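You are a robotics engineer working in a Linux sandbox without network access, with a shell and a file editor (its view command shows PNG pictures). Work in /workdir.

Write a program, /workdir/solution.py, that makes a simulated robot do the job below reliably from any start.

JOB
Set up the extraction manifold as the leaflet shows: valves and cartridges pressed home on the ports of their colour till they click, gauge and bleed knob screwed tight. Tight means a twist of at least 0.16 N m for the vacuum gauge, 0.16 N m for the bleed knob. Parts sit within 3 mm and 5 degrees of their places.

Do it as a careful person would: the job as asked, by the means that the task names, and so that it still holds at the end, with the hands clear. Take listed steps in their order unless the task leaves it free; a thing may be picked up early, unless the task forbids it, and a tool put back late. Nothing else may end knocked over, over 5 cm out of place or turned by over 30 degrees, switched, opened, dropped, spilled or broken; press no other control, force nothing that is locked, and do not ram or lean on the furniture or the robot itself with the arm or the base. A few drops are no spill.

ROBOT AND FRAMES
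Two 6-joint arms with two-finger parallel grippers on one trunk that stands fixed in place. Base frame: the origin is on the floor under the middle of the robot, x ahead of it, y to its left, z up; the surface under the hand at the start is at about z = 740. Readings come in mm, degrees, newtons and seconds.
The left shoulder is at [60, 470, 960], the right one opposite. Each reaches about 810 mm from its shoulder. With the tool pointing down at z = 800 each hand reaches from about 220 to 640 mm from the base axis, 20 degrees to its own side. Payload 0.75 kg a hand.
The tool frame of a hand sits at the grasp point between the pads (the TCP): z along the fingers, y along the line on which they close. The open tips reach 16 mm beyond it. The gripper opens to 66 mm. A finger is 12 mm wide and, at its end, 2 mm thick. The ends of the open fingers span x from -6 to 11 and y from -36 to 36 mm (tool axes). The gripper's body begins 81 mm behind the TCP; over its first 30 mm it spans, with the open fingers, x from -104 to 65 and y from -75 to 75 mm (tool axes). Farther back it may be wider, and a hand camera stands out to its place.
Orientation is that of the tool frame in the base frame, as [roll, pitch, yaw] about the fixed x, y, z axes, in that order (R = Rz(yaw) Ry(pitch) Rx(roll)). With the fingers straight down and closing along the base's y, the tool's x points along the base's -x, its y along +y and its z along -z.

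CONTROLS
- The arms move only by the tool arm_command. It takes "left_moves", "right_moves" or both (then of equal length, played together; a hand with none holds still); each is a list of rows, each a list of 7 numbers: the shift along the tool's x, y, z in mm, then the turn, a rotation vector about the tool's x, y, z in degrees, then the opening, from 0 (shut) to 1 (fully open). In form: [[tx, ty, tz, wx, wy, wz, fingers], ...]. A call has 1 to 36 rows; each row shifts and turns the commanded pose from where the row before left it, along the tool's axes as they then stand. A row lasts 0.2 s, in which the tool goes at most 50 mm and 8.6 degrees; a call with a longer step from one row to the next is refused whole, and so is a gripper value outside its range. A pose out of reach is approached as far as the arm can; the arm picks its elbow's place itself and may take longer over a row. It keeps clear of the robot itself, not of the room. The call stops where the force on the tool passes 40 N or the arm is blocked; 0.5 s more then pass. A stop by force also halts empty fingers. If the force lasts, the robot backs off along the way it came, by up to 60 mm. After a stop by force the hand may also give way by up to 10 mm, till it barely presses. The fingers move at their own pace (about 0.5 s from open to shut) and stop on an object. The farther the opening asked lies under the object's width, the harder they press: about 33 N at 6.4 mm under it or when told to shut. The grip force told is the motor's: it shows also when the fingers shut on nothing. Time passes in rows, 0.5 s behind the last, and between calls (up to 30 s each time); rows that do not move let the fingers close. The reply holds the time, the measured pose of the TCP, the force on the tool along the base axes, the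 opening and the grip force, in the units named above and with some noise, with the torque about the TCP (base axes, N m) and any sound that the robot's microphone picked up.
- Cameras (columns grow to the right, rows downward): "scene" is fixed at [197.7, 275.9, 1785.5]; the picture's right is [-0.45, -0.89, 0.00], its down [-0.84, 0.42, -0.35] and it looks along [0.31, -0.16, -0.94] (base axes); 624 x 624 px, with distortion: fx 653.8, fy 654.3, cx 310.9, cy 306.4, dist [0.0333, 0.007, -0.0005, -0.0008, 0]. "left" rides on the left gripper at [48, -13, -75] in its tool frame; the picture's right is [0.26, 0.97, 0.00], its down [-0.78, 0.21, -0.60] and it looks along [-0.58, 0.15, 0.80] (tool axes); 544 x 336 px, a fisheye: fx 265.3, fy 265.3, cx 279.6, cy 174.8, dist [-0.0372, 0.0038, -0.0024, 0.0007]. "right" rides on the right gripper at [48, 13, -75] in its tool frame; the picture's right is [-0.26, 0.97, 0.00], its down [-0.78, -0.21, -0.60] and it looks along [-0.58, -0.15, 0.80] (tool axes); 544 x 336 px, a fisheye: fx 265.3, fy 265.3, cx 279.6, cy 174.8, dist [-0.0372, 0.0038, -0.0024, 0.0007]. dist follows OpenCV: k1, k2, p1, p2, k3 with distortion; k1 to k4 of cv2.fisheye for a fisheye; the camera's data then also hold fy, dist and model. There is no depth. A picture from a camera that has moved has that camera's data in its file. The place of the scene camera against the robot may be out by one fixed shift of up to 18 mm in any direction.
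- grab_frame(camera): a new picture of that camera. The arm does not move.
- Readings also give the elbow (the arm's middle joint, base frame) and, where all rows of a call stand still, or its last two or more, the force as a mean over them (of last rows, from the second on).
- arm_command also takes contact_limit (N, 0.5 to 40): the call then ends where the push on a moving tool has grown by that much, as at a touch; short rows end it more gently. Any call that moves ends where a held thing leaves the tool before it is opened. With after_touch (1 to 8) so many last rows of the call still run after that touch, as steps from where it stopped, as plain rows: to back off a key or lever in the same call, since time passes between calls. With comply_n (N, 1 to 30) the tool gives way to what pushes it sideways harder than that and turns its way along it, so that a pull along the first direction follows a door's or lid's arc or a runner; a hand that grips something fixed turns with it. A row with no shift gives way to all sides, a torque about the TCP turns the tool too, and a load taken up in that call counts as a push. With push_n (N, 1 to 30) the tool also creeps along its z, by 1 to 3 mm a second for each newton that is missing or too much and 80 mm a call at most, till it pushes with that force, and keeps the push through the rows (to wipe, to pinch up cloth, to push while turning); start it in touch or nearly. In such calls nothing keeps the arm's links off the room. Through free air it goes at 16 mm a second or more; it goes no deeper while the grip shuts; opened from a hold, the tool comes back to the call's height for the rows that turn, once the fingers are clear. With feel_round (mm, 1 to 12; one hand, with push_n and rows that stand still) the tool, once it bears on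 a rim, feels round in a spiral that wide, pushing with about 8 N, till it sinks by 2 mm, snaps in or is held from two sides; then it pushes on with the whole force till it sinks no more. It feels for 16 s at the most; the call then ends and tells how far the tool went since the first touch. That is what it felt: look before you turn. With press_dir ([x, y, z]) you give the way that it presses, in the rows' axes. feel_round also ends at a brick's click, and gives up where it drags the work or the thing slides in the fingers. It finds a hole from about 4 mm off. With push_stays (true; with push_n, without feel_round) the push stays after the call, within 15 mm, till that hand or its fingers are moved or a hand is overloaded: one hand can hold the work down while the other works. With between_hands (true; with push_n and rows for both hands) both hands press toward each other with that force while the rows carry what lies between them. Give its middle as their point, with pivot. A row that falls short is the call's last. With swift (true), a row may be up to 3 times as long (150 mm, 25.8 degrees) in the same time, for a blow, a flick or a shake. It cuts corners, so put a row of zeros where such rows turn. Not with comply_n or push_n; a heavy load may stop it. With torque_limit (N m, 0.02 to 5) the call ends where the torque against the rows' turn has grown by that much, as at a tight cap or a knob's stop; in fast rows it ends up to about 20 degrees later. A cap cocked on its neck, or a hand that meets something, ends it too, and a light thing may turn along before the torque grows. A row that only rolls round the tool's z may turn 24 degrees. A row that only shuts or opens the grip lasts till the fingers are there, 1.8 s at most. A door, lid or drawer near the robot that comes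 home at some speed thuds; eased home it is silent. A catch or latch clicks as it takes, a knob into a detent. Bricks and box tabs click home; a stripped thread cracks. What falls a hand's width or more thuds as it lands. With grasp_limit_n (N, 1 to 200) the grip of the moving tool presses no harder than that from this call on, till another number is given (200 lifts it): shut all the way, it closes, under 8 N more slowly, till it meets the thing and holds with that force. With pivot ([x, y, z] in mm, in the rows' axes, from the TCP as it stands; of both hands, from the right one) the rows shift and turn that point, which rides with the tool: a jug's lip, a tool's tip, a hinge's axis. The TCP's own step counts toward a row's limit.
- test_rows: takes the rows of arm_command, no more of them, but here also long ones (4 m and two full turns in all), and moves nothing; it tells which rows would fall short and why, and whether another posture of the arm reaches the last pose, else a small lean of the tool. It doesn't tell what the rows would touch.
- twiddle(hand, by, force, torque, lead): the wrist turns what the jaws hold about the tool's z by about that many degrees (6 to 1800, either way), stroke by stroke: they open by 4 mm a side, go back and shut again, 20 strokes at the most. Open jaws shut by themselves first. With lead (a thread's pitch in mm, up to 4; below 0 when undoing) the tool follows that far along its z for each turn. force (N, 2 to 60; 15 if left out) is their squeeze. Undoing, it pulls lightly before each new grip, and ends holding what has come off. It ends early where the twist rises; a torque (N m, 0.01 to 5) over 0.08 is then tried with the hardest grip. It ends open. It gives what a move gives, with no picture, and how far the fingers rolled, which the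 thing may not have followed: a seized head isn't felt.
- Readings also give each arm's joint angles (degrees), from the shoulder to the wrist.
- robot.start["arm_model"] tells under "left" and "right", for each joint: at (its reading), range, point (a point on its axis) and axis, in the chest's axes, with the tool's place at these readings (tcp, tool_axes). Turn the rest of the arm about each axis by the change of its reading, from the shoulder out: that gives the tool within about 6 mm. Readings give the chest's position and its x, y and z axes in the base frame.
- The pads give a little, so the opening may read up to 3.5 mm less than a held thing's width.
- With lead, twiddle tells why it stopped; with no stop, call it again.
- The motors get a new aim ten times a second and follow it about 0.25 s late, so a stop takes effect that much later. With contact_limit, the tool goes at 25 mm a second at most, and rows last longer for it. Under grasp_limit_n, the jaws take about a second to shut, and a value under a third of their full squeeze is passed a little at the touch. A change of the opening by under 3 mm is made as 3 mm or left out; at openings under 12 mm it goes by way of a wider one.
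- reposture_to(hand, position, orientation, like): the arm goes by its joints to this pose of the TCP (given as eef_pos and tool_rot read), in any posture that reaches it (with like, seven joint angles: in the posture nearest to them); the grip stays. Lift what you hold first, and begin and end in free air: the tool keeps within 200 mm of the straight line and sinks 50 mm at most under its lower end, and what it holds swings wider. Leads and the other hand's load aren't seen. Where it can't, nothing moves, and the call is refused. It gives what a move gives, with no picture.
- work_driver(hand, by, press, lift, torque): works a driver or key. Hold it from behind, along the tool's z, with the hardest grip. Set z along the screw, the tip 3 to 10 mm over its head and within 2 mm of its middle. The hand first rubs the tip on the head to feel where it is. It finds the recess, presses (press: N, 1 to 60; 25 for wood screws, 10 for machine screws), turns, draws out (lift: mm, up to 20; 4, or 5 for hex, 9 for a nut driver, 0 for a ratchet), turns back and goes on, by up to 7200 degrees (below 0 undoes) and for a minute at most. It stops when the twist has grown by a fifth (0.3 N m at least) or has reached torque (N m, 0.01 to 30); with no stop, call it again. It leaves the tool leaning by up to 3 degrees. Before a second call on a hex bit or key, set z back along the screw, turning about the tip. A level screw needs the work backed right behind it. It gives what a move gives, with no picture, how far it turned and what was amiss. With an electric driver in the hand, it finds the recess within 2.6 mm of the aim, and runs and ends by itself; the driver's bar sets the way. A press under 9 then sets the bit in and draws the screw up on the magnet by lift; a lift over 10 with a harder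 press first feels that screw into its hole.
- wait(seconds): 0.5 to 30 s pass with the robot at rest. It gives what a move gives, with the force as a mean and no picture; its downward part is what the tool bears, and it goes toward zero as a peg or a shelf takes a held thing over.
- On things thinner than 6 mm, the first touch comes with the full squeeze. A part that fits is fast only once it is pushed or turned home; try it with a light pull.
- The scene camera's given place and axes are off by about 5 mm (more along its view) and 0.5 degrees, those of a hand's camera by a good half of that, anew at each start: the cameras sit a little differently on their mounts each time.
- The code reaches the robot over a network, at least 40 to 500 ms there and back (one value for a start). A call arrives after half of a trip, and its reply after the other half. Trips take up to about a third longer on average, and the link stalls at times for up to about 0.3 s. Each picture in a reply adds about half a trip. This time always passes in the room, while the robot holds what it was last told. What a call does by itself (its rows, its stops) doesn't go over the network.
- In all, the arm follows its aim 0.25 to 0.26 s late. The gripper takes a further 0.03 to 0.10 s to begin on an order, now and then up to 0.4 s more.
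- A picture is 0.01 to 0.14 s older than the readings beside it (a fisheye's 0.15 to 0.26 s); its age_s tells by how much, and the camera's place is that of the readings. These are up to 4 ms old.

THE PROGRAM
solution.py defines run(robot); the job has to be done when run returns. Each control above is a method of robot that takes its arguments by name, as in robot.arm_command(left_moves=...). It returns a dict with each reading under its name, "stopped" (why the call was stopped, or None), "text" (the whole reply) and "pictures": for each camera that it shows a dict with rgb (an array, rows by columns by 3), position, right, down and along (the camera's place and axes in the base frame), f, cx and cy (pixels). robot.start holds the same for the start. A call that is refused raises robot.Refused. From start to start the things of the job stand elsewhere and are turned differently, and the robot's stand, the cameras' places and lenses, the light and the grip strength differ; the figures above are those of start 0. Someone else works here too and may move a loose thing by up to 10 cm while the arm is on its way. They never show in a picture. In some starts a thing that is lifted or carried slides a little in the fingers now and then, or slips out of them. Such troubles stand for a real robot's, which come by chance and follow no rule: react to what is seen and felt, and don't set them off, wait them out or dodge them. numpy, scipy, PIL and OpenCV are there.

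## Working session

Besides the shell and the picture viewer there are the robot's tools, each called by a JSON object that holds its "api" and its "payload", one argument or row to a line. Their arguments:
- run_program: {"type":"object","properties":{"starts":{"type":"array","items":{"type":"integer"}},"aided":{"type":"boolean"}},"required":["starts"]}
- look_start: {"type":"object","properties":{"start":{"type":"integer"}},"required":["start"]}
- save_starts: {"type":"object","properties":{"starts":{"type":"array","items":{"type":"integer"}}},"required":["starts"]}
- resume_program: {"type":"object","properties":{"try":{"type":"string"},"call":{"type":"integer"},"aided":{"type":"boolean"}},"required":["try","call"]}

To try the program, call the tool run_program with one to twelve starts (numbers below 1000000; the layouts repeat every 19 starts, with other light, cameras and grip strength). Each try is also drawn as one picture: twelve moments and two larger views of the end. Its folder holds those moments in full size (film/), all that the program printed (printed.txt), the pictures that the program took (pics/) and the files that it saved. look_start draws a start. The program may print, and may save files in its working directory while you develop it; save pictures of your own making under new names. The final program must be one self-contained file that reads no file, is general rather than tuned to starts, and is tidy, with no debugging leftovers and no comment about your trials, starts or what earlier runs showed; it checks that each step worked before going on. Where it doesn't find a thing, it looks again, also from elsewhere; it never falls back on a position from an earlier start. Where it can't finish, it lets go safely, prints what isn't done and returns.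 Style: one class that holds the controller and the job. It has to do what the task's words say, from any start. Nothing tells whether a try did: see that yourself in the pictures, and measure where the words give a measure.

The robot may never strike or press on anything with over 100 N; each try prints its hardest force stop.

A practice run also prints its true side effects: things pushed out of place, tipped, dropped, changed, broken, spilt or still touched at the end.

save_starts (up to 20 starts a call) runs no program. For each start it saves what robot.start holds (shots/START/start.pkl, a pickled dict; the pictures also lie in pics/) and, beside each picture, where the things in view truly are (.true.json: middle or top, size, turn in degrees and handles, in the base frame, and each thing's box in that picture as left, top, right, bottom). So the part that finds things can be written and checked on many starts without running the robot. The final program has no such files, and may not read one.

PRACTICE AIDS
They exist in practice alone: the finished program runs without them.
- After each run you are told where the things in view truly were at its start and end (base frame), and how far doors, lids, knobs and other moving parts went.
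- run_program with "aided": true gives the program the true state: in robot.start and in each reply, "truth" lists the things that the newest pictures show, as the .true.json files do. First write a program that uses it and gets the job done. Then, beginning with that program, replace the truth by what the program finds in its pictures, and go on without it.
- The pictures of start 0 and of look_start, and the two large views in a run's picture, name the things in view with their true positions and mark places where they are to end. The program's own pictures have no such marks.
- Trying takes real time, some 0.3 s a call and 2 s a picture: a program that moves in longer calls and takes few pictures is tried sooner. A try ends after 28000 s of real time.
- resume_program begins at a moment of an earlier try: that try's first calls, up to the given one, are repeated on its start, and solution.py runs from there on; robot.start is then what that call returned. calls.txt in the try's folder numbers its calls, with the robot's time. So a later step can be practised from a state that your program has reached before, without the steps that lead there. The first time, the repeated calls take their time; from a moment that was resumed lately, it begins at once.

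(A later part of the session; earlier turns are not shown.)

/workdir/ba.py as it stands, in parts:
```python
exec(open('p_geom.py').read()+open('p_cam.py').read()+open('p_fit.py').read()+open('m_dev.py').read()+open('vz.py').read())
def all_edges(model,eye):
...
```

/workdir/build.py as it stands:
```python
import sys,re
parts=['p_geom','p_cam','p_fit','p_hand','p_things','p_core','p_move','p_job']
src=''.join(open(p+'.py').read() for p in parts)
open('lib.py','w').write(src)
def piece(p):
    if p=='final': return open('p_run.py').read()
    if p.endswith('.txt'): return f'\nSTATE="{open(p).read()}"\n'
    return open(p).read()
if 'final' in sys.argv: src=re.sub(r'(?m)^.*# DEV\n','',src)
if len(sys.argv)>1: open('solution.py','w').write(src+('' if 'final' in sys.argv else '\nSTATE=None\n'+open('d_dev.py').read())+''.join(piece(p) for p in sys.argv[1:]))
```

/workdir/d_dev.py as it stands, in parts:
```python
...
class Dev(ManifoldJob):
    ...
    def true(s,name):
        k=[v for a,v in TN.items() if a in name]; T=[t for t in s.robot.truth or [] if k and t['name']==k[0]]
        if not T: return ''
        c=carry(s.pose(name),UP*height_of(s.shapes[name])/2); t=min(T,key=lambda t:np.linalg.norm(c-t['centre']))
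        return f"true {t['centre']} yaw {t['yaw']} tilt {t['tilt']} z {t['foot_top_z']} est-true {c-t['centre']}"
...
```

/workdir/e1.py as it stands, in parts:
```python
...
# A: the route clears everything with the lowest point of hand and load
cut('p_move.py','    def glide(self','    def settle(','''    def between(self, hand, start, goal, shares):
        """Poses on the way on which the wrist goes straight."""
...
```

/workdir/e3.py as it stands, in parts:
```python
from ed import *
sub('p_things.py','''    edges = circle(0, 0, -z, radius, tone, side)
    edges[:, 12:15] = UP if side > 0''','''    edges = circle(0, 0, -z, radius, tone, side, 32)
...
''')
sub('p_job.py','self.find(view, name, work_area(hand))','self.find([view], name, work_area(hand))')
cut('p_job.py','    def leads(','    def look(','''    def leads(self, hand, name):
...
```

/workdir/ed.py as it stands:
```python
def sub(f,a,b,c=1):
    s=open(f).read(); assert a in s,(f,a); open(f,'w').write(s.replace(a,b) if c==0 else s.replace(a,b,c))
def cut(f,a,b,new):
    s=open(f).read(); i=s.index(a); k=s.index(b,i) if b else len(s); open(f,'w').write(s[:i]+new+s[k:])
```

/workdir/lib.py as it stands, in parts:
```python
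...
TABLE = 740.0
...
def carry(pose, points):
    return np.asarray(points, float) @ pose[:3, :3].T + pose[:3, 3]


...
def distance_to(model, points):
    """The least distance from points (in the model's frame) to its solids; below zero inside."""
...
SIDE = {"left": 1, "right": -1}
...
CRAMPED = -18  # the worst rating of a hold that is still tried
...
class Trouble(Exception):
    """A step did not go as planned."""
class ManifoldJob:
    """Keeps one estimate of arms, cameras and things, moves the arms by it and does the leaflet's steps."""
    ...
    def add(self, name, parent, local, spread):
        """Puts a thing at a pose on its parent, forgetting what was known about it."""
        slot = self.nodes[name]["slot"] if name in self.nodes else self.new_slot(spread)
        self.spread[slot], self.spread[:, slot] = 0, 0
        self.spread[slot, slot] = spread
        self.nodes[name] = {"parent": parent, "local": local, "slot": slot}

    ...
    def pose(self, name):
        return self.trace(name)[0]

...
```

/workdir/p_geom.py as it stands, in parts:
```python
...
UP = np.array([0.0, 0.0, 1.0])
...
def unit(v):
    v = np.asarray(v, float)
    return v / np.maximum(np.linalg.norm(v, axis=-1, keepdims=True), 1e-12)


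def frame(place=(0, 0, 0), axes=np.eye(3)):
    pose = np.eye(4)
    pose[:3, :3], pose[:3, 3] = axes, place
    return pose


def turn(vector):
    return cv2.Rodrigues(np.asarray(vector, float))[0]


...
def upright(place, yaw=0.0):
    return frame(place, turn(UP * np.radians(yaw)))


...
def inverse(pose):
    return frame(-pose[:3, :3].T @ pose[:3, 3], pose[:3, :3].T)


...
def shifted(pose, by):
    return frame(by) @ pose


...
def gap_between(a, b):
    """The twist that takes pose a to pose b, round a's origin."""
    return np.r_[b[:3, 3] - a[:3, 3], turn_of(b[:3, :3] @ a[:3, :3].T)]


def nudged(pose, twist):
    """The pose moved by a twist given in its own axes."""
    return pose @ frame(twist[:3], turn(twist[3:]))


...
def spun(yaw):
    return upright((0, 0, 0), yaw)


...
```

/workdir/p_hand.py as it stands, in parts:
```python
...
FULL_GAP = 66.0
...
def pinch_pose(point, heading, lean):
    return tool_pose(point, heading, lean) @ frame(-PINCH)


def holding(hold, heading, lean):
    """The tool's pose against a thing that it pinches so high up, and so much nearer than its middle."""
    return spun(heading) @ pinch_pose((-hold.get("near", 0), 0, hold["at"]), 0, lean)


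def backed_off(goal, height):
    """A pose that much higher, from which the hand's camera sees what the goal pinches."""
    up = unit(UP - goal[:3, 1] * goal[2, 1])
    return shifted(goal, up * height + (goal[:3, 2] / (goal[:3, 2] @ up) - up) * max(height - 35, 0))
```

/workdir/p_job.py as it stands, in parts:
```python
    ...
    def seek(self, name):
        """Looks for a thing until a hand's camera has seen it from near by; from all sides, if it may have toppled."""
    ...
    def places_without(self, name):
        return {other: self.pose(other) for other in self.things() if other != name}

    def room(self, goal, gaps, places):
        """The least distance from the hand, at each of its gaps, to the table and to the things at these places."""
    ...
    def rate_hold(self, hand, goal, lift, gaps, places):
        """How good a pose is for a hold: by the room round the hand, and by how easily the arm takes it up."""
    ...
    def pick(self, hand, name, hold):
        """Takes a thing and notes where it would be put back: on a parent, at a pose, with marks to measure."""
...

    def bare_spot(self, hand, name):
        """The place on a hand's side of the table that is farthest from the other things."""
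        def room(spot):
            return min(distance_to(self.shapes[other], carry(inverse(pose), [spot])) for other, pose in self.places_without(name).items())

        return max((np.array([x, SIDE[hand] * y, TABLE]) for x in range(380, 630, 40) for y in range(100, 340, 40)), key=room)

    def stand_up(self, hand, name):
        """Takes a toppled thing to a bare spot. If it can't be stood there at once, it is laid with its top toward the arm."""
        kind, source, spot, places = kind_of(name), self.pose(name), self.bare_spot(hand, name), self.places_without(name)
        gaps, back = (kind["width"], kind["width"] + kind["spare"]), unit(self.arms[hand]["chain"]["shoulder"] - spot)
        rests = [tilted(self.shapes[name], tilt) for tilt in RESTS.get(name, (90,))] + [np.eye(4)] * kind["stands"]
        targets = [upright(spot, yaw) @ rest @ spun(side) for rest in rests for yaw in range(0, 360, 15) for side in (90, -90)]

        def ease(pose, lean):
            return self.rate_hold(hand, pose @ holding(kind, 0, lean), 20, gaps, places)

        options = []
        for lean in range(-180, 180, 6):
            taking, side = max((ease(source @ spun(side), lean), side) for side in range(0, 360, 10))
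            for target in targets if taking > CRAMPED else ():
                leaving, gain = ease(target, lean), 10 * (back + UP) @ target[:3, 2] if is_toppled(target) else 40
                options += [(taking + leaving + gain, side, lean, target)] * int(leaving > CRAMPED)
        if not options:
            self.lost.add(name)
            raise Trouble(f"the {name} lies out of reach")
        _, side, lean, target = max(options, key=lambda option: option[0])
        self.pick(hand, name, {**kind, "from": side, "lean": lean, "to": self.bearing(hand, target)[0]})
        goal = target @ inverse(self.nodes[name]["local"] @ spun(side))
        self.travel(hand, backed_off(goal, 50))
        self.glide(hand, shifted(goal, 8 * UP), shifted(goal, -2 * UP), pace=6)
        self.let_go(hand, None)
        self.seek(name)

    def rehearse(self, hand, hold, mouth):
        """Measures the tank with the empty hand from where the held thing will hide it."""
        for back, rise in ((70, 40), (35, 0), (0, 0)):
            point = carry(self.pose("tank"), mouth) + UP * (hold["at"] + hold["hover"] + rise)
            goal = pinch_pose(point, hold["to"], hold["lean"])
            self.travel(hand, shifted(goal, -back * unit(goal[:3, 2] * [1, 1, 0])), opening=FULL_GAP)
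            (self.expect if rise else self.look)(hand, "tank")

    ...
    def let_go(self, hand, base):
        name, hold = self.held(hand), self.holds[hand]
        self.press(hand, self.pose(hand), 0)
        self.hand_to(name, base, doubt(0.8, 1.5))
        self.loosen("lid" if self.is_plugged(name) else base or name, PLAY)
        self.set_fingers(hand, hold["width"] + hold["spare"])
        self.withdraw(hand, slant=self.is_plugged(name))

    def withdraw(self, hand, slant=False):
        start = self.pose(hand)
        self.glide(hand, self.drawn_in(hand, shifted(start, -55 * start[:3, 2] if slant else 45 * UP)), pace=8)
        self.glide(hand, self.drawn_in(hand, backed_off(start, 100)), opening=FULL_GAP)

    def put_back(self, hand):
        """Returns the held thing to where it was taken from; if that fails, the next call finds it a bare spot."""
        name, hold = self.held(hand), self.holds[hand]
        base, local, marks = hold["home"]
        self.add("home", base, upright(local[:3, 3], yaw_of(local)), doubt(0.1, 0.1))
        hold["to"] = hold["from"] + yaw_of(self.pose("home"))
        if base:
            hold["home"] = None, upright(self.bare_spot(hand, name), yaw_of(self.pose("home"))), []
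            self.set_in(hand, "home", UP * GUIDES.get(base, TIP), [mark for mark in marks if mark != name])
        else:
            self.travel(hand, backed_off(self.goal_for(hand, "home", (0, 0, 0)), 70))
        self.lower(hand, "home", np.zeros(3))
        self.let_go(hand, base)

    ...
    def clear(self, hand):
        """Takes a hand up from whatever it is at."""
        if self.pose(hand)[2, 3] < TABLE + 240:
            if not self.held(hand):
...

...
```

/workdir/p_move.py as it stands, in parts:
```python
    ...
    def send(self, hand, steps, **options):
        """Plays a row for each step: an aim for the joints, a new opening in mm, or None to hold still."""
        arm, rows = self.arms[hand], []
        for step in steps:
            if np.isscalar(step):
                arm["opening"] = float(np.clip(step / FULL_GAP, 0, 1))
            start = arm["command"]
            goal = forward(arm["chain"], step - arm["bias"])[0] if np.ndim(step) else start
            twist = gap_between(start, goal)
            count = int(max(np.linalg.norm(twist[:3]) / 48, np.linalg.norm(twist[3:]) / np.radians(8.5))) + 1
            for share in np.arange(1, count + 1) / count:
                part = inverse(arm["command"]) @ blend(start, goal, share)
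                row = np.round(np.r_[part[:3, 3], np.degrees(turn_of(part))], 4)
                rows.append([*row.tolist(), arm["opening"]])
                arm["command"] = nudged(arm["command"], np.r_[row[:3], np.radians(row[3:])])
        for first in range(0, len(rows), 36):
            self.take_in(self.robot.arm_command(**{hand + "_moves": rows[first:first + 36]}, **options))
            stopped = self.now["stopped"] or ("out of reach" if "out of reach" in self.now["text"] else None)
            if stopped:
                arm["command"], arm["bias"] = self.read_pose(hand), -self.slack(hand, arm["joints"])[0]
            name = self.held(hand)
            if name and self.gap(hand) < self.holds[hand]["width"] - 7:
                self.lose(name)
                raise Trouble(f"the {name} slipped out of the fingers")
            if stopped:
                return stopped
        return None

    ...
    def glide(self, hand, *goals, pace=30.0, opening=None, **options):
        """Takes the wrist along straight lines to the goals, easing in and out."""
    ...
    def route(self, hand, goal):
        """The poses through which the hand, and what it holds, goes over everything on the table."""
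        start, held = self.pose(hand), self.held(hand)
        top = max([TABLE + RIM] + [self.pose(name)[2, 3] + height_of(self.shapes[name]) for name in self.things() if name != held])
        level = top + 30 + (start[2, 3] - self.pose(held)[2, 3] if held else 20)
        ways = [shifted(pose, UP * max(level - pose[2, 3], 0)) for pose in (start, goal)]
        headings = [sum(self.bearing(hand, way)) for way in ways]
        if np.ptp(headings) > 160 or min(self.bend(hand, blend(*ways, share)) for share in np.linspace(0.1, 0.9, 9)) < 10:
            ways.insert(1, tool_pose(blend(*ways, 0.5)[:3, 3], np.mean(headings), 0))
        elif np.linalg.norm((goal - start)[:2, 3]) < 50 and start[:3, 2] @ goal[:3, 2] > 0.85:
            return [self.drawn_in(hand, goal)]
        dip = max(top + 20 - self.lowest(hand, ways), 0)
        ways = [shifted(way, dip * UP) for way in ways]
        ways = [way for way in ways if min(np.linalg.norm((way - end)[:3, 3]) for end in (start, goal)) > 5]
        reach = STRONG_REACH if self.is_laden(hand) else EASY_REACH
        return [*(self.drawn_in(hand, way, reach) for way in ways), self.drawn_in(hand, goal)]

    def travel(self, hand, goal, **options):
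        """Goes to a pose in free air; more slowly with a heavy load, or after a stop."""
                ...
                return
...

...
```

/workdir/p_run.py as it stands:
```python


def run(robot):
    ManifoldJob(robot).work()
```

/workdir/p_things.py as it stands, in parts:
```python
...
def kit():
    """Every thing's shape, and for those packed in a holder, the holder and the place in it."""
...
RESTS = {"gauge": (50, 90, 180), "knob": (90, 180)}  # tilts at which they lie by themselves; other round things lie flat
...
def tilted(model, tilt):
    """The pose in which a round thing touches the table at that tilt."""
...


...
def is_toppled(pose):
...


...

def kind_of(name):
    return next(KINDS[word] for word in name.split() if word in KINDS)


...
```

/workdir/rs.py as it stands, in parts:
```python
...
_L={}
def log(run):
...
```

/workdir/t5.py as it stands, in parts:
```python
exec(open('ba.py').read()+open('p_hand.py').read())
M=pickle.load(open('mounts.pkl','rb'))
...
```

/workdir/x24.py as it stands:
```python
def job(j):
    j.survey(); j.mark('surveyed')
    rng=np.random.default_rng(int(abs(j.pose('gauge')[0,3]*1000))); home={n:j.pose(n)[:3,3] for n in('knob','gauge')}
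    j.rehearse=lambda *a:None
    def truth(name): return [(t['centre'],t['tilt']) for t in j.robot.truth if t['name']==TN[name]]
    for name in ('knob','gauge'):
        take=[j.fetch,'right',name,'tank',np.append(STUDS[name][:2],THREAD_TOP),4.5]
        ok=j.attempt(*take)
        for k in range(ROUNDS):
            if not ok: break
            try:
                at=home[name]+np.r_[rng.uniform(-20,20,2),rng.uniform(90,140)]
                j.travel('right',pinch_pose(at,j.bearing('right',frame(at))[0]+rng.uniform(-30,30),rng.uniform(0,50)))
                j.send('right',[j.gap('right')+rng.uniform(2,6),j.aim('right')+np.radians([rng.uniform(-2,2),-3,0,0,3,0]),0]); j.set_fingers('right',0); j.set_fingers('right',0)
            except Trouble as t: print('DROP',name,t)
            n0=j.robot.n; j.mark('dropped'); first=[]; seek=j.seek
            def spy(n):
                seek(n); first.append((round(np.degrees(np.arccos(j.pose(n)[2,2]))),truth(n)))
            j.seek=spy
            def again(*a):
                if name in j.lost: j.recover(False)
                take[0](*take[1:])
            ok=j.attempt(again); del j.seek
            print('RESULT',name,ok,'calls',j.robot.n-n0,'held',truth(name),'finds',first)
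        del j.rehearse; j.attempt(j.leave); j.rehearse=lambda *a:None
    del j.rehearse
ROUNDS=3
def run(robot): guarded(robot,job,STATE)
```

```bash
cd /workdir && cat > e2.py <<'E'
from ed import *
sub('p_move.py','if min(np.linalg.norm((way - end)[:3, 3]) for end in (start, goal)) > 5]','if min(distance(way, start), distance(way, goal)) > 5]')
sub('p_geom.py','def nudged(','''def distance(a, b):
    """How far apart two poses are; a turn counts as at 280 mm from its axis."""
    twist = gap_between(a, b)
    return max(np.linalg.norm(twist[:3]), 280 * np.linalg.norm(twist[3:]))


def nudged(''')
sub('p_move.py','''            twist = gap_between(start, goal)
            count = int(1.4 * max(np.linalg.norm(twist[:3]), 280 * np.linalg.norm(twist[3:])) / pace) + 1
''','''            count = int(1.4 * distance(start, goal) / pace) + 1
''')
cut('p_hand.py','def holding(','def backed_off','''def holding(hold, heading, lean):
    """The tool's pose against a thing that it pinches so high up and so much nearer than its middle; rolled, by its faces."""
    level = frame(hold["at"] * UP, turn([np.radians(hold.get("roll", 0)), 0, 0]))
    return spun(heading) @ level @ pinch_pose((-hold.get("near", 0), 0, 0), 0, lean)


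''')
sub('p_things.py','''

def kind_of(''','''RIMS = {"knob": {"at": 9.5, "near": 3, "width": 19.0}, "gauge": {"at": 23.7, "near": 17, "width": 18.5}}  # holds by the faces


def kind_of(''')
cut('p_job.py','    def stand_up(self','    def rehearse(','''    def plan_rescue(self, hand, name):
        """A hold for a toppled thing and a pose for it on a bare spot: standing, or else with its top toward the arm."""
        kind, source, spot, places = kind_of(name), self.pose(name), self.bare_spot(hand, name), self.places_without(name)
        back = unit(self.arms[hand]["chain"]["shoulder"] - spot)
        rests = [tilted(self.shapes[name], tilt) for tilt in RESTS.get(name, (90,))] + [np.eye(4)] * kind["stands"]
        targets = [upright(spot, yaw) @ rest @ spun(side) for rest in rests for yaw in range(0, 360, 15) for side in (90, -90)]
        holds = [{**kind, "lean": lean} for lean in range(-180, 180, 6)]
        holds += [{**kind, **RIMS[name], "lean": 90, "roll": roll} for roll in (90, -90) if name in RIMS]

        def ease(pose, hold):
            goal = pose @ holding(hold, 0, hold["lean"])
            rating = self.rate_hold(hand, goal, 20, (hold["width"], hold["width"] + hold["spare"]), places)
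            return rating if rating < CRAMPED else min(rating, self.room(backed_off(goal, 50), (FULL_GAP,), places))

        options = []
        for hold in holds:
            taking, side = max((ease(source @ spun(side), hold), side) for side in range(0, 360, 10))
            for target in targets if taking > CRAMPED else ():
                leaving, gain = ease(target, hold), 5 * (back + UP) @ target[:3, 2] if is_toppled(target) else 20
                if leaving > CRAMPED:
                    options.append((4 * min(taking, 4) + taking + leaving + gain, {**hold, "from": side}, target @ spun(-side)))
                    options[-1][1].update(ease=taking, score=leaving)  # DEV
        if not options:
            self.lost.add(name)
            raise Trouble(f"the {name} lies out of reach")
        return max(options, key=lambda option: option[0])[1:]

    def stand_up(self, hand, name):
        hold, target = self.plan_rescue(hand, name)
        self.pick(hand, name, hold)
        goal = target @ inverse(self.nodes[name]["local"])
        self.travel(hand, backed_off(goal, 50))
        self.glide(hand, shifted(goal, 8 * UP), shifted(goal, -2 * UP), pace=6)
        self.let_go(hand, None)
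        self.seek(name)

''')
E
python3 e2.py && python3 build.py && cat > t109.py <<'E'
# rescue plans on recorded toppled states
from rs import *
import rs,re,lib_048
from multiprocessing import Pool
def f(run):
    T=open(f'runs/{run}/printed.txt').read().split('\n'); n=0; out=[]; S=log(run)['shots']; seen=[]
    for s in S:
        st=pickle.loads(zlib.decompress(s['state']))
        for name in ('knob','gauge'):
            nd=st['nodes'].get(name)
            if nd and nd['parent'] is None and nd['local'][2,2]<0.9 and name not in st['lost'] and not any(np.linalg.norm(nd['local'][:3,3]-p)<25 for p in seen):
                seen.append(nd['local'][:3,3]); j=ManifoldJob.__new__(ManifoldJob); j.__dict__.update(st); j.shapes,j.packed=kit(); t=time.time()
                p=j.pose(name); txt=f"{run} {s['n']} {name} {p[:3,3].round()} axis {p[:3,2].round(1)}"
                try:
                    h,tg=j.plan_rescue('right',name); g=p@holding(h,h['from'],h['lean'])
                    txt+=f" lean {h['lean']} roll {h.get('roll')} z {g[:3,2].round(1)} ease {h['ease']:.1f}/{h['score']:.1f} -> {tg[:3,3].round()} {tg[:3,2].round(1)}"
                except Trouble as e: txt+=' '+str(e)
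                out.append(txt+f' {time.time()-t:.0f}s')
    rs._L.clear(); return out
if __name__=='__main__':
    with Pool(2) as p:
        for o in p.imap(f,sys.argv[1:]): print(*o,sep='\n',flush=True)
E
python3 t109.py 048_start251 048_start253 047_start249 047_start233 043_start114 043_start116 043_start111 043_start115
```

```text
048_start251 110 gauge [ 572. -245.  773.] axis [ 0. -0. -1.] lean 138 roll None z [-0.1  0.7 -0.7] ease 1.4/4.9 -> [ 380. -100.  762.] [ 0.5 -0.9  0. ] 8s
048_start251 130 gauge [380. -99. 761.] axis [ 0. -1. -0.] lean -36 roll None z [ 0.1  0.8 -0.6] ease 6.1/5.6 -> [ 380. -100.  740.] [0. 0. 1.] 8s
048_start253 132 knob [ 667. -149.  753.] axis [-0.4 -0.9  0. ] the knob lies out of reach 1s
048_start253 159 gauge [ 618. -185.  748.] axis [-0.7  0.3  0.6] lean -12 roll None z [ 0.6 -0.3 -0.8] ease -3.1/7.0 -> [ 380. -140.  740.] [0. 0. 1.] 9s
047_start249 305 gauge [ 534. -187.  773.] axis [-0. -0. -1.] lean -168 roll None z [ 0.1  0.2 -1. ] ease 2.3/1.3 -> [ 620. -220.  773.] [-0. -0. -1.] 7s
047_start249 326 gauge [ 621. -221.  762.] axis [ 0.9 -0.5  0. ] lean 90 roll -90 z [ 0.3  0.4 -0.9] ease 6.2/6.3 -> [ 620. -220.  748.] [ 0.7 -0.4  0.6] 6s
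047_start233 233 knob [ 590. -346.  753.] axis [-0.3  0.9  0. ] lean -42 roll None z [ 0.3 -0.7 -0.7] ease 3.0/3.1 -> [ 620. -300.  740.] [0. 0. 1.] 6s
047_start233 258 knob [ 619. -326.  759.] axis [ 0.  0. -1.] lean -174 roll None z [ 0.1  0.  -1. ] ease -1.1/-1.6 -> [ 620. -300.  759.] [ 0.  0. -1.] 5s
047_start233 267 knob [ 666. -292.  759.] axis [ 0.  0. -1.] lean 138 roll None z [ 0.2  0.6 -0.7] ease -3.7/3.4 -> [ 620. -300.  753.] [ 0.7 -0.7  0. ] 3s
047_start233 315 knob [ 621. -300.  754.] axis [-0.  1. -0.] lean 90 roll 90 z [ 0.3  0.  -0.9] ease 6.6/3.4 -> [ 620. -300.  753.] [-1.  -0.3  0. ] 5s
043_start114 207 gauge [ 573. -435.  773.] axis [ 0.  0. -1.] lean -180 roll None z [ 0.  0. -1.] ease 3.8/3.9 -> [ 380. -100.  773.] [-0. -0. -1.] 9s
043_start114 243 gauge [ 382. -104.  773.] axis [ 0. -0. -1.] lean 138 roll None z [ 0.4 -0.6 -0.7] ease 2.2/4.9 -> [ 380. -100.  762.] [ 0.5 -0.9  0. ] 11s
043_start116 126 knob [ 648. -326.  753.] axis [-1.   0.2  0. ] lean -42 roll None z [ 0.7 -0.2 -0.7] ease 4.1/3.1 -> [ 620. -300.  740.] [0. 0. 1.] 3s
043_start111 181 gauge [ 587. -223.  748.] axis [-0.8  0.1  0.6] lean -36 roll None z [ 0.3  0.1 -1. ] ease 6.3/5.4 -> [ 540. -300.  740.] [0. 0. 1.] 9s
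043_start115 202 gauge [ 621. -141.  762.] axis [-1.  -0.1  0. ] lean -78 roll None z [ 0.2  0.2 -1. ] ease 4.2/5.6 -> [ 620. -180.  762.] [-0.9 -0.5  0. ] 2s
```

```bash
cd /workdir && cat > e3.py <<'E'
from ed import *
cut('p_job.py','    def plan_rescue(self','    def stand_up(','''    def plan_rescue(self, hand, name):
        """A hold for a toppled thing and a pose for it on a bare spot: the first of the least risky moves that stand it up.

        A thing that can't stand is laid with its top toward the arm."""
        kind, source, spot, places = kind_of(name), self.pose(name), self.bare_spot(hand, name), self.places_without(name)
        back = unit(self.arms[hand]["chain"]["shoulder"] - spot)
        rests = [tilted(self.shapes[name], tilt) for tilt in RESTS.get(name, (90,))] + [np.eye(4)] * kind["stands"]
        targets = [upright(spot, yaw) @ rest for rest in rests for yaw in range(0, 360, 15)]
        holds = [{**kind, "lean": lean} for lean in range(-180, 180, 6)]
        holds += [{**kind, **RIMS[name], "lean": 90, "roll": roll} for roll in (90, -90) if name in RIMS]

        def risk(pose, hold, sides):
            """The risk of a hold from the best of these sides, and that side."""
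            goals = {side: pose @ holding(hold, side, hold["lean"]) for side in sides}
            gaps = hold["width"], hold["width"] + hold["spare"]
            rating, side = max((self.rate_hold(hand, goal, 20, gaps, places), side) for side, goal in goals.items())
            if rating < CRAMPED:
                return np.inf, side
            return 6 + (7 - min(rating, self.room(backed_off(goals[side], 50), (FULL_GAP,), places))) ** 2, side

        taking = np.array([risk(source, hold, range(0, 360, 10)) for hold in holds])
        leaving = np.array([[risk(target, hold, (90, -90)) for target in targets] for hold in holds])
        to_come = np.array([1000 - 100 * back @ target[:3, 2] if is_toppled(target) else 0 for target in targets])
        for _ in range(2):
            onward = (leaving[..., 0] + to_come).min(1, keepdims=True)
            to_come = np.minimum(to_come, (leaving[..., 0] + onward).min(0))
        total = taking[:, :1] + leaving[..., 0] + to_come
        if total.min() == np.inf:
            self.lost.add(name)
            raise Trouble(f"the {name} lies out of reach")
        hold, target = np.unravel_index(total.argmin(), total.shape)
        holds[hold].update(ease=taking[hold, 0], score=leaving[hold, target, 0], rest=to_come[target])  # DEV
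        return {**holds[hold], "from": taking[hold, 1]}, targets[target] @ spun(leaving[hold, target, 1] - taking[hold, 1])

''')
sub('t109.py',"{h['score']:.1f}","{h['score']:.1f}/{h['rest']:.0f}")
E
python3 e3.py && python3 build.py && python3 t109.py 048_start251 048_start253 047_start249 047_start233 043_start114 043_start116 043_start111 043_start115
```

```text
048_start251 110 gauge [ 572. -245.  773.] axis [ 0. -0. -1.] lean 138 roll None z [-0.1  0.7 -0.7] ease 36.9/7.9/15 -> [ 380. -100.  762.] [-0.5  0.9  0. ] 27s
048_start251 130 gauge [380. -99. 761.] axis [ 0. -1. -0.] lean -36 roll None z [ 0.1  0.8 -0.6] ease 6.7/8.0/0 -> [ 380. -100.  740.] [0. 0. 1.] 26s
048_start253 132 knob [ 667. -149.  753.] axis [-0.4 -0.9  0. ] the knob lies out of reach 21s
048_start253 159 gauge [ 618. -185.  748.] axis [-0.7  0.3  0.6] lean -12 roll None z [ 0.6 -0.3 -0.8] ease 107.8/6.0/0 -> [ 380. -140.  740.] [0. 0. 1.] 28s
047_start249 305 gauge [ 534. -187.  773.] axis [-0. -0. -1.] lean 144 roll None z [-0.2  0.5 -0.8] ease 47.0/6.2/592 -> [ 620. -220.  762.] [ 1. -0.  0.] 15s
047_start249 326 gauge [ 621. -221.  762.] axis [ 0.9 -0.5  0. ] lean 90 roll -90 z [ 0.3  0.4 -0.9] ease 6.6/7.7/41 -> [ 620. -220.  748.] [ 0.8 -0.   0.6] 14s
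047_start233 233 knob [ 590. -346.  753.] axis [-0.3  0.9  0. ] lean -42 roll None z [ 0.3 -0.7 -0.7] ease 22.4/21.1/0 -> [ 620. -300.  740.] [0. 0. 1.] 11s
047_start233 258 knob [ 619. -326.  759.] axis [ 0.  0. -1.] lean 138 roll None z [ 0.1  0.7 -0.7] ease 107.0/14.4/96 -> [ 620. -300.  753.] [0.7 0.7 0. ] 11s
047_start233 267 knob [ 666. -292.  759.] axis [ 0.  0. -1.] lean 138 roll None z [ 0.2  0.6 -0.7] ease 119.9/14.4/96 -> [ 620. -300.  753.] [0.7 0.7 0. ] 11s
047_start233 315 knob [ 621. -300.  754.] axis [-0.  1. -0.] lean 90 roll 90 z [ 0.3  0.  -0.9] ease 6.1/16.4/36 -> [ 620. -300.  753.] [-1.   0.3  0. ] 11s
043_start114 207 gauge [ 573. -435.  773.] axis [ 0.  0. -1.] lean 138 roll None z [-0.1  0.7 -0.7] ease 33.6/8.8/15 -> [ 380. -100.  762.] [-0.7  0.7  0. ] 28s
043_start114 243 gauge [ 382. -104.  773.] axis [ 0. -0. -1.] lean 138 roll None z [ 0.4 -0.6 -0.7] ease 29.1/7.9/16 -> [ 380. -100.  762.] [-0.5  0.9  0. ] 30s
043_start116 126 knob [ 648. -326.  753.] axis [-1.   0.2  0. ] lean -42 roll None z [ 0.7 -0.2 -0.7] ease 14.3/21.1/0 -> [ 620. -300.  740.] [0. 0. 1.] 10s
043_start111 181 gauge [ 587. -223.  748.] axis [-0.8  0.1  0.6] lean -36 roll None z [ 0.3  0.1 -1. ] ease 6.5/8.5/0 -> [ 540. -300.  740.] [0. 0. 1.] 21s
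043_start115 202 gauge [ 621. -141.  762.] axis [-1.  -0.1  0. ] lean -78 roll None z [ 0.2  0.2 -1. ] ease 13.8/9.8/33 -> [ 620. -180.  762.] [-0.7 -0.7  0. ] 11s
```

View /workdir/start0/pics/000_scene.png

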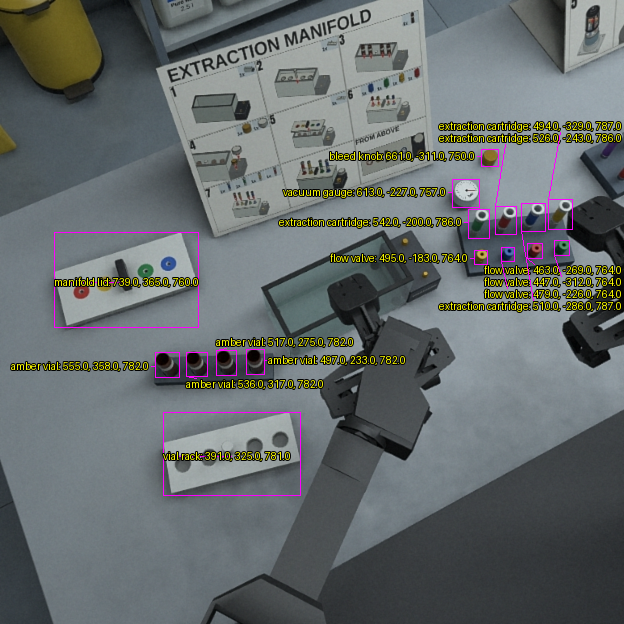

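```bash
cd /workdir && python3 - <<'E'
import json,glob,collections
import numpy as np
S=collections.defaultdict(list)
for d in sorted(glob.glob('shots/*'),key=lambda d:int(d.split('/')[1]) if d.split('/')[1].isdigit() else 0)[:19]:
    f=glob.glob(d+'/pics/*scene*.true.json')
    if not f: continue
    T=json.load(open(f[0])); T=T if isinstance(T,list) else T.get('things',T)
    print(d,[(t['name'][:14],[int(x) for x in (t.get('centre') or t.get('middle') or t.get('top'))[:2]]) for t in T if not any(k in t['name'] for k in('amber','flow','cartridge','glass','lid','vial'))])
E
```

```text
shots/0 [('vacuum gauge', [613, -227]), ('bleed knob', [661, -311])]
shots/1 [('vacuum gauge', [642, -139]), ('bleed knob', [658, -334])]
shots/2 [('vacuum gauge', [575, -218]), ('bleed knob', [655, -328])]
shots/3 [('vacuum gauge', [604, -184]), ('bleed knob', [586, -291])]
shots/4 [('vacuum gauge', [664, -216]), ('bleed knob', [626, -304])]
shots/5 [('vacuum gauge', [531, -184]), ('bleed knob', [583, -301])]
shots/6 [('vacuum gauge', [629, -179]), ('bleed knob', [642, -269])]
shots/7 [('vacuum gauge', [546, -196]), ('bleed knob', [619, -340])]
shots/8 [('vacuum gauge', [598, -237]), ('bleed knob', [582, -331])]
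shots/9 [('vacuum gauge', [645, -214]), ('bleed knob', [542, -252])]
shots/10 [('vacuum gauge', [592, -191]), ('bleed knob', [729, -299])]
shots/11 [('vacuum gauge', [631, -67]), ('bleed knob', [676, -256])]
shots/12 [('vacuum gauge', [584, -165]), ('bleed knob', [685, -216])]
shots/13 [('vacuum gauge', [649, -231]), ('bleed knob', [617, -292])]
shots/14 [('vacuum gauge', [673, -213]), ('bleed knob', [677, -277])]
shots/15 [('vacuum gauge', [581, -171]), ('bleed knob', [506, -266])]
shots/16 [('vacuum gauge', [592, -219]), ('bleed knob', [678, -296])]
shots/17 [('vacuum gauge', [574, -220]), ('bleed knob', [719, -284])]
shots/18 [('vacuum gauge', [554, -267]), ('bleed knob', [627, -283])]
```

```bash
cd /workdir && cat > e4.py <<'E'
from ed import *
cut('p_job.py','    def bare_spot(self','    def plan_rescue(','''    def bare_spots(self, hand, name):
        """A near and a far place on a hand's side of the table, away from the other things; the roomier one first."""
        def room(spot):
            return min(distance_to(self.shapes[other], carry(inverse(pose), [spot])) for other, pose in self.places_without(name).items())

        halves = [[np.array([x, SIDE[hand] * y, TABLE]) for x in xs for y in range(100, 340, 40)] for xs in ((360, 400, 440), (540, 580, 620))]
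        return sorted((max(half, key=room) for half in halves), key=room, reverse=True)

''')
sub('p_job.py','self.bare_spot(hand, name), yaw_of','self.bare_spots(hand, name)[0], yaw_of')
sub('p_job.py','''        kind, source, spot, places = kind_of(name), self.pose(name), self.bare_spot(hand, name), self.places_without(name)
        back = unit(self.arms[hand]["chain"]["shoulder"] - spot)
''','''        kind, source, spots, places = kind_of(name), self.pose(name), self.bare_spots(hand, name), self.places_without(name)
        back = unit(self.arms[hand]["chain"]["shoulder"] - spots[0])
''')
sub('p_job.py','for rest in rests for yaw in range(0, 360, 15)]','for spot in spots for rest in rests for yaw in range(0, 360, 30)]')
E
python3 e4.py && python3 build.py && python3 t109.py 048_start251 048_start253 047_start249 047_start233 043_start114 043_start116 043_start111 043_start115
```

```text
048_start251 110 gauge [ 572. -245.  773.] axis [ 0. -0. -1.] lean 138 roll None z [-0.1  0.7 -0.7] ease 36.9/7.8/14 -> [ 360. -100.  762.] [-0.5  0.9  0. ] 21s
048_start251 130 gauge [380. -99. 761.] axis [ 0. -1. -0.] lean -42 roll None z [ 0.1  0.7 -0.7] ease 6.7/7.8/0 -> [ 360. -100.  740.] [0. 0. 1.] 20s
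048_start253 132 knob [ 667. -149.  753.] axis [-0.4 -0.9  0. ] the knob lies out of reach 14s
048_start253 159 gauge [ 618. -185.  748.] axis [-0.7  0.3  0.6] lean -12 roll None z [ 0.6 -0.3 -0.8] ease 107.8/6.1/0 -> [ 360. -140.  740.] [0. 0. 1.] 20s
047_start249 305 gauge [ 534. -187.  773.] axis [-0. -0. -1.] lean 144 roll None z [-0.2  0.5 -0.8] ease 47.0/9.0/15 -> [ 360. -300.  762.] [ 0.5 -0.9  0. ] 19s
047_start249 326 gauge [ 621. -221.  762.] axis [ 0.9 -0.5  0. ] lean 90 roll -90 z [ 0.3  0.4 -0.9] ease 6.6/6.4/14 -> [ 360. -300.  748.] [ 0.7 -0.4  0.6] 19s
047_start233 233 knob [ 590. -346.  753.] axis [-0.3  0.9  0. ] lean -42 roll None z [ 0.3 -0.7 -0.7] ease 22.4/14.0/0 -> [ 360. -100.  740.] [0. 0. 1.] 18s
047_start233 258 knob [ 619. -326.  759.] axis [ 0.  0. -1.] lean 138 roll None z [ 0.1  0.7 -0.7] ease 107.0/17.2/48 -> [ 360. -100.  753.] [ 1. -0.  0.] 19s
047_start233 267 knob [ 666. -292.  759.] axis [ 0.  0. -1.] lean 138 roll None z [ 0.2  0.6 -0.7] ease 119.9/17.2/48 -> [ 360. -100.  753.] [ 1. -0.  0.] 17s
047_start233 315 knob [ 621. -300.  754.] axis [-0.  1. -0.] lean 90 roll 90 z [ 0.3  0.  -0.9] ease 6.1/6.2/31 -> [ 360. -100.  753.] [-0.5  0.9  0. ] 17s
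043_start114 207 gauge [ 573. -435.  773.] axis [ 0.  0. -1.] lean 138 roll None z [-0.1  0.7 -0.7] ease 33.6/7.8/14 -> [ 360. -100.  762.] [-0.5  0.9  0. ] 18s
043_start114 243 gauge [ 382. -104.  773.] axis [ 0. -0. -1.] lean 138 roll None z [ 0.4 -0.6 -0.7] ease 29.1/7.8/14 -> [ 360. -100.  762.] [-0.5  0.9  0. ] 19s
043_start116 126 knob [ 648. -326.  753.] axis [-1.   0.2  0. ] lean -42 roll None z [ 0.7 -0.2 -0.7] ease 14.3/16.4/0 -> [ 360. -300.  740.] [0. 0. 1.] 13s
043_start111 181 gauge [ 587. -223.  748.] axis [-0.8  0.1  0.6] lean -42 roll None z [ 0.1 -0.  -1. ] ease 6.4/7.8/0 -> [ 360. -100.  740.] [0. 0. 1.] 23s
043_start115 202 gauge [ 621. -141.  762.] axis [-1.  -0.1  0. ] lean -78 roll None z [ 0.2  0.2 -1. ] ease 13.8/6.6/13 -> [ 360. -100.  748.] [ 0.  -0.8  0.6] 18s
```

```bash
cd /workdir && cat > e5.py <<'E'
from ed import *
sub('p_job.py','holds = [{**kind, "lean": lean} for lean in range(-180, 180, 6)]','holds = [{**kind, "lean": lean, "at": kind["at"] - 4 * (abs(lean) > 90)} for lean in range(-180, 180, 6)]')
cut('p_hand.py','def backed_off','','''def upward(tool):
    """The steepest way up along the pads."""
    return unit(UP - tool[:3, 1] * tool[2, 1])


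def backed_off(goal, height):
    """A pose that much higher, from which the hand's camera sees what the goal pinches."""
    up = upward(goal)
    return shifted(goal, up * height + (goal[:3, 2] / (goal[:3, 2] @ up) - up) * max(height - 35, 0))
''')
sub('p_job.py','if slant else 45 * UP)','if slant else 45 * upward(start))')
sub('x24.py','ROUNDS=3','ROUNDS=3')
sub('x24.py','rng.uniform(90,140)','rng.uniform(70,115)')
E
python3 e5.py && python3 build.py x24.py && python3 -m pyflakes solution.py 2>/dev/null | head
```

```text
(no output)
```

{"api": "run_program", "payload": {
  "starts": [266,267,268,269],
  "aided": true
}}

```text
start 266: the program ran to its end; ended at 7339 s after 1641 calls; force stops 1, the hardest at 47 N; side effects: sn nitrate tipped; sn nitrate was pushed out of place; picture: runs/049_start266/film.png
truly, at the start (base frame, mm): vial rack middle [391.0, 325.0, 781.0], turned -103.0 degrees; amber vial middle [555.0, 358.0, 782.0], turned -115.0 degrees; amber vial middle [536.0, 317.0, 782.0], turned -115.0 degrees; amber vial middle [517.0, 275.0, 782.0], turned -115.0 degrees; amber vial middle [497.0, 233.0, 782.0], turned -115.0 degrees; manifold lid middle [739.0, 365.0, 760.0], turned -97.0 degrees; flow valve middle [463.0, -269.0, 764.0], turned -110.0 degrees; flow valve middle [495.0, -183.0, 764.0], turned -110.0 degrees; flow valve middle [447.0, -312.0, 764.0], turned -110.0 degrees; flow valve middle [479.0, -226.0, 764.0], turned -110.0 degrees; extraction cartridge middle [526.0, -243.0, 786.0], turned -110.0 degrees; extraction cartridge middle [494.0, -329.0, 787.0], turned -110.0 degrees; extraction cartridge middle [542.0, -200.0, 786.0], turned -110.0 degrees; extraction cartridge middle [510.0,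 -286.0, 787.0], turned -110.0 degrees; vacuum gauge middle [613.0, -227.0, 757.0], turned -79.0 degrees; bleed knob middle [661.0, -311.0, 750.0], turned -106.0 degrees
truly, at the end (base frame, mm): vial rack middle [391.0, 325.0, 781.0], turned -103.0 degrees; amber vial middle [555.0, 358.0, 782.0], turned -115.0 degrees; amber vial middle [536.0, 317.0, 782.0], turned -115.0 degrees; amber vial middle [517.0, 275.0, 782.0], turned -115.0 degrees; amber vial middle [497.0, 233.0, 782.0], turned -115.0 degrees; manifold lid middle [739.0, 365.0, 760.0], turned -97.0 degrees; flow valve middle [463.0, -269.0, 764.0], turned -110.0 degrees; flow valve middle [495.0, -183.0, 764.0], turned -110.0 degrees; flow valve middle [447.0, -312.0, 765.0], turned -110.0 degrees; flow valve middle [479.0, -226.0, 764.0], turned -110.0 degrees; extraction cartridge middle [526.0, -243.0, 786.0], turned -110.0 degrees; extraction cartridge middle [494.0, -329.0, 787.0], turned -110.0 degrees; extraction cartridge middle [542.0, -200.0, 786.0], turned -110.0 degrees; extraction cartridge middle [510.0, -286.0, 787.0], turned -110.0 degrees; vacuum gauge middle [552.0, -287.0, 766.0], turned -91.0 degrees; bleed knob middle [359.0, -103.0, 750.0], turned 130.0 degrees

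start 267: the program ran to its end; ended at 1714 s after 487 calls; force stops 0; side effects: none; picture: runs/049_start267/film.png
truly, at the start (base frame, mm): vial rack middle [465.0, 325.0, 781.0], turned -85.0 degrees; amber vial middle [579.0, 420.0, 782.0], turned -78.0 degrees; amber vial middle [589.0, 375.0, 782.0], turned -78.0 degrees; amber vial middle [599.0, 330.0, 782.0], turned -78.0 degrees; amber vial middle [608.0, 285.0, 782.0], turned -78.0 degrees; manifold lid middle [705.0, 329.0, 760.0], turned -88.0 degrees; flow valve middle [428.0, -243.0, 764.0], turned -103.0 degrees; flow valve middle [449.0, -153.0, 764.0], turned -103.0 degrees; flow valve middle [418.0, -287.0, 764.0], turned -103.0 degrees; flow valve middle [438.0, -198.0, 764.0], turned -103.0 degrees; extraction cartridge middle [487.0, -209.0, 786.0], turned -103.0 degrees; extraction cartridge middle [466.0, -299.0, 786.0], turned -103.0 degrees; extraction cartridge middle [497.0, -164.0, 786.0], turned -103.0 degrees; extraction cartridge middle [477.0, -254.0, 786.0], turned -103.0 degrees; vacuum gauge middle [642.0, -139.0, 757.0], turned -61.0 degrees; bleed knob middle [658.0, -334.0, 750.0], turned -119.0 degrees
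truly, at the end (base frame, mm): vial rack middle [465.0, 325.0, 781.0], turned -85.0 degrees; amber vial middle [579.0, 420.0, 782.0], turned -78.0 degrees; amber vial middle [589.0, 375.0, 782.0], turned -78.0 degrees; amber vial middle [599.0, 330.0, 782.0], turned -78.0 degrees; amber vial middle [608.0, 285.0, 782.0], turned -78.0 degrees; manifold lid middle [705.0, 329.0, 760.0], turned -88.0 degrees; flow valve middle [428.0, -243.0, 764.0], turned -103.0 degrees; flow valve middle [449.0, -153.0, 764.0], turned -103.0 degrees; flow valve middle [418.0, -287.0, 764.0], turned -103.0 degrees; flow valve middle [438.0, -198.0, 764.0], turned -103.0 degrees; extraction cartridge middle [487.0, -209.0, 786.0], turned -99.0 degrees; extraction cartridge middle [466.0, -299.0, 786.0], turned -103.0 degrees; extraction cartridge middle [497.0, -164.0, 786.0], turned -103.0 degrees; extraction cartridge middle [477.0, -254.0, 786.0], turned -103.0 degrees; vacuum gauge middle [352.0, -95.0, 757.0], turned 54.0 degrees; bleed knob middle [686.0, -325.0, 750.0], turned -65.0 degrees

start 268: the program ran to its end; ended at 1393 s after 429 calls; force stops 0; side effects: none; picture: runs/049_start268/film.png
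truly, at the start (base frame, mm): vial rack middle [387.0, 349.0, 781.0], turned -70.0 degrees; amber vial middle [500.0, 450.0, 782.0], turned -73.0 degrees; amber vial middle [513.0, 406.0, 782.0], turned -73.0 degrees; amber vial middle [527.0, 362.0, 782.0], turned -73.0 degrees; amber vial middle [540.0, 318.0, 782.0], turned -73.0 degrees; manifold lid middle [757.0, 340.0, 760.0], turned -67.0 degrees; flow valve middle [413.0, -241.0, 764.0], turned -75.0 degrees; flow valve middle [390.0, -153.0, 764.0], turned -75.0 degrees; flow valve middle [425.0, -286.0, 764.0], turned -75.0 degrees; flow valve middle [402.0, -197.0, 764.0], turned -75.0 degrees; extraction cartridge middle [450.0, -184.0, 786.0], turned -75.0 degrees; extraction cartridge middle [473.0, -273.0, 786.0], turned -75.0 degrees; extraction cartridge middle [438.0, -140.0, 786.0], turned -75.0 degrees; extraction cartridge middle [462.0, -229.0, 786.0], turned -75.0 degrees; vacuum gauge middle [575.0, -218.0, 757.0], turned -96.0 degrees; bleed knob middle [655.0, -328.0, 750.0], turned -54.0 degrees
truly, at the end (base frame, mm): vial rack middle [387.0, 349.0, 781.0], turned -70.0 degrees; amber vial middle [500.0, 450.0, 782.0], turned -73.0 degrees; amber vial middle [513.0, 406.0, 782.0], turned -73.0 degrees; amber vial middle [527.0, 362.0, 782.0], turned -73.0 degrees; amber vial middle [540.0, 318.0, 782.0], turned -73.0 degrees; manifold lid middle [757.0, 340.0, 760.0], turned -67.0 degrees; flow valve middle [413.0, -241.0, 764.0], turned -75.0 degrees; flow valve middle [390.0, -153.0, 764.0], turned -75.0 degrees; flow valve middle [425.0, -286.0, 764.0], turned -75.0 degrees; flow valve middle [402.0, -197.0, 764.0], turned -75.0 degrees; extraction cartridge middle [450.0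, -184.0, 786.0], turned -75.0 degrees; extraction cartridge middle [473.0, -273.0, 786.0], turned -75.0 degrees; extraction cartridge middle [438.0, -140.0, 786.0], turned -75.0 degrees; extraction cartridge middle [462.0, -229.0, 786.0], turned -75.0 degrees; vacuum gauge middle [363.0, -296.0, 757.0], turned 135.0 degrees; bleed knob middle [668.0, -272.0, 750.0], turned -102.0 degrees

start 269: the program ran to its end; ended at 1735 s after 523 calls; force stops 0; side effects: none; picture: runs/049_start269/film.png
truly, at the start (base frame, mm): vial rack middle [410.0, 281.0, 781.0], turned -86.0 degrees; amber vial middle [528.0, 375.0, 782.0], turned -83.0 degrees; amber vial middle [534.0, 330.0, 782.0], turned -83.0 degrees; amber vial middle [539.0, 284.0, 782.0], turned -83.0 degrees; amber vial middle [545.0, 238.0, 782.0], turned -83.0 degrees; manifold lid middle [766.0, 358.0, 760.0], turned -106.0 degrees; flow valve middle [434.0, -304.0, 765.0], turned -64.0 degrees; flow valve middle [394.0, -221.0, 764.0], turned -64.0 degrees; flow valve middle [453.0, -345.0, 765.0], turned -64.0 degrees; flow valve middle [414.0, -262.0, 764.0], turned -64.0 degrees; extraction cartridge middle [459.0, -241.0, 786.0], turned -64.0 degrees; extraction cartridge middle [499.0, -324.0, 787.0], turned -64.0 degrees; extraction cartridge middle [439.0, -199.0, 786.0], turned -64.0 degrees; extraction cartridge middle [479.0, -282.0, 786.0], turned -64.0 degrees; vacuum gauge middle [604.0, -184.0, 757.0], turned -118.0 degrees; bleed knob middle [586.0, -291.0, 750.0], turned -71.0 degrees
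truly, at the end (base frame, mm): vial rack middle [410.0, 281.0, 781.0], turned -86.0 degrees; amber vial middle [528.0, 375.0, 782.0], turned -83.0 degrees; amber vial middle [534.0, 330.0, 782.0], turned -83.0 degrees; amber vial middle [539.0, 284.0, 782.0], turned -83.0 degrees; amber vial middle [545.0, 238.0, 782.0], turned -83.0 degrees; manifold lid middle [766.0, 358.0, 760.0], turned -106.0 degrees; flow valve middle [434.0, -304.0, 765.0], turned -64.0 degrees; flow valve middle [394.0, -221.0, 764.0], turned -64.0 degrees; flow valve middle [453.0, -345.0, 765.0], turned -64.0 degrees; flow valve middle [414.0, -262.0, 764.0], turned -64.0 degrees; extraction cartridge middle [459.0, -241.0, 786.0], turned -64.0 degrees; extraction cartridge middle [499.0, -324.0, 787.0], turned -64.0 degrees; extraction cartridge middle [439.0, -199.0, 786.0], turned -64.0 degrees; extraction cartridge middle [479.0, -282.0, 786.0], turned -64.0 degrees; vacuum gauge middle [444.0, -98.0, 757.0], turned -52.0 degrees; bleed knob middle [363.0, -100.0, 750.0], turned 125.0 degrees
```

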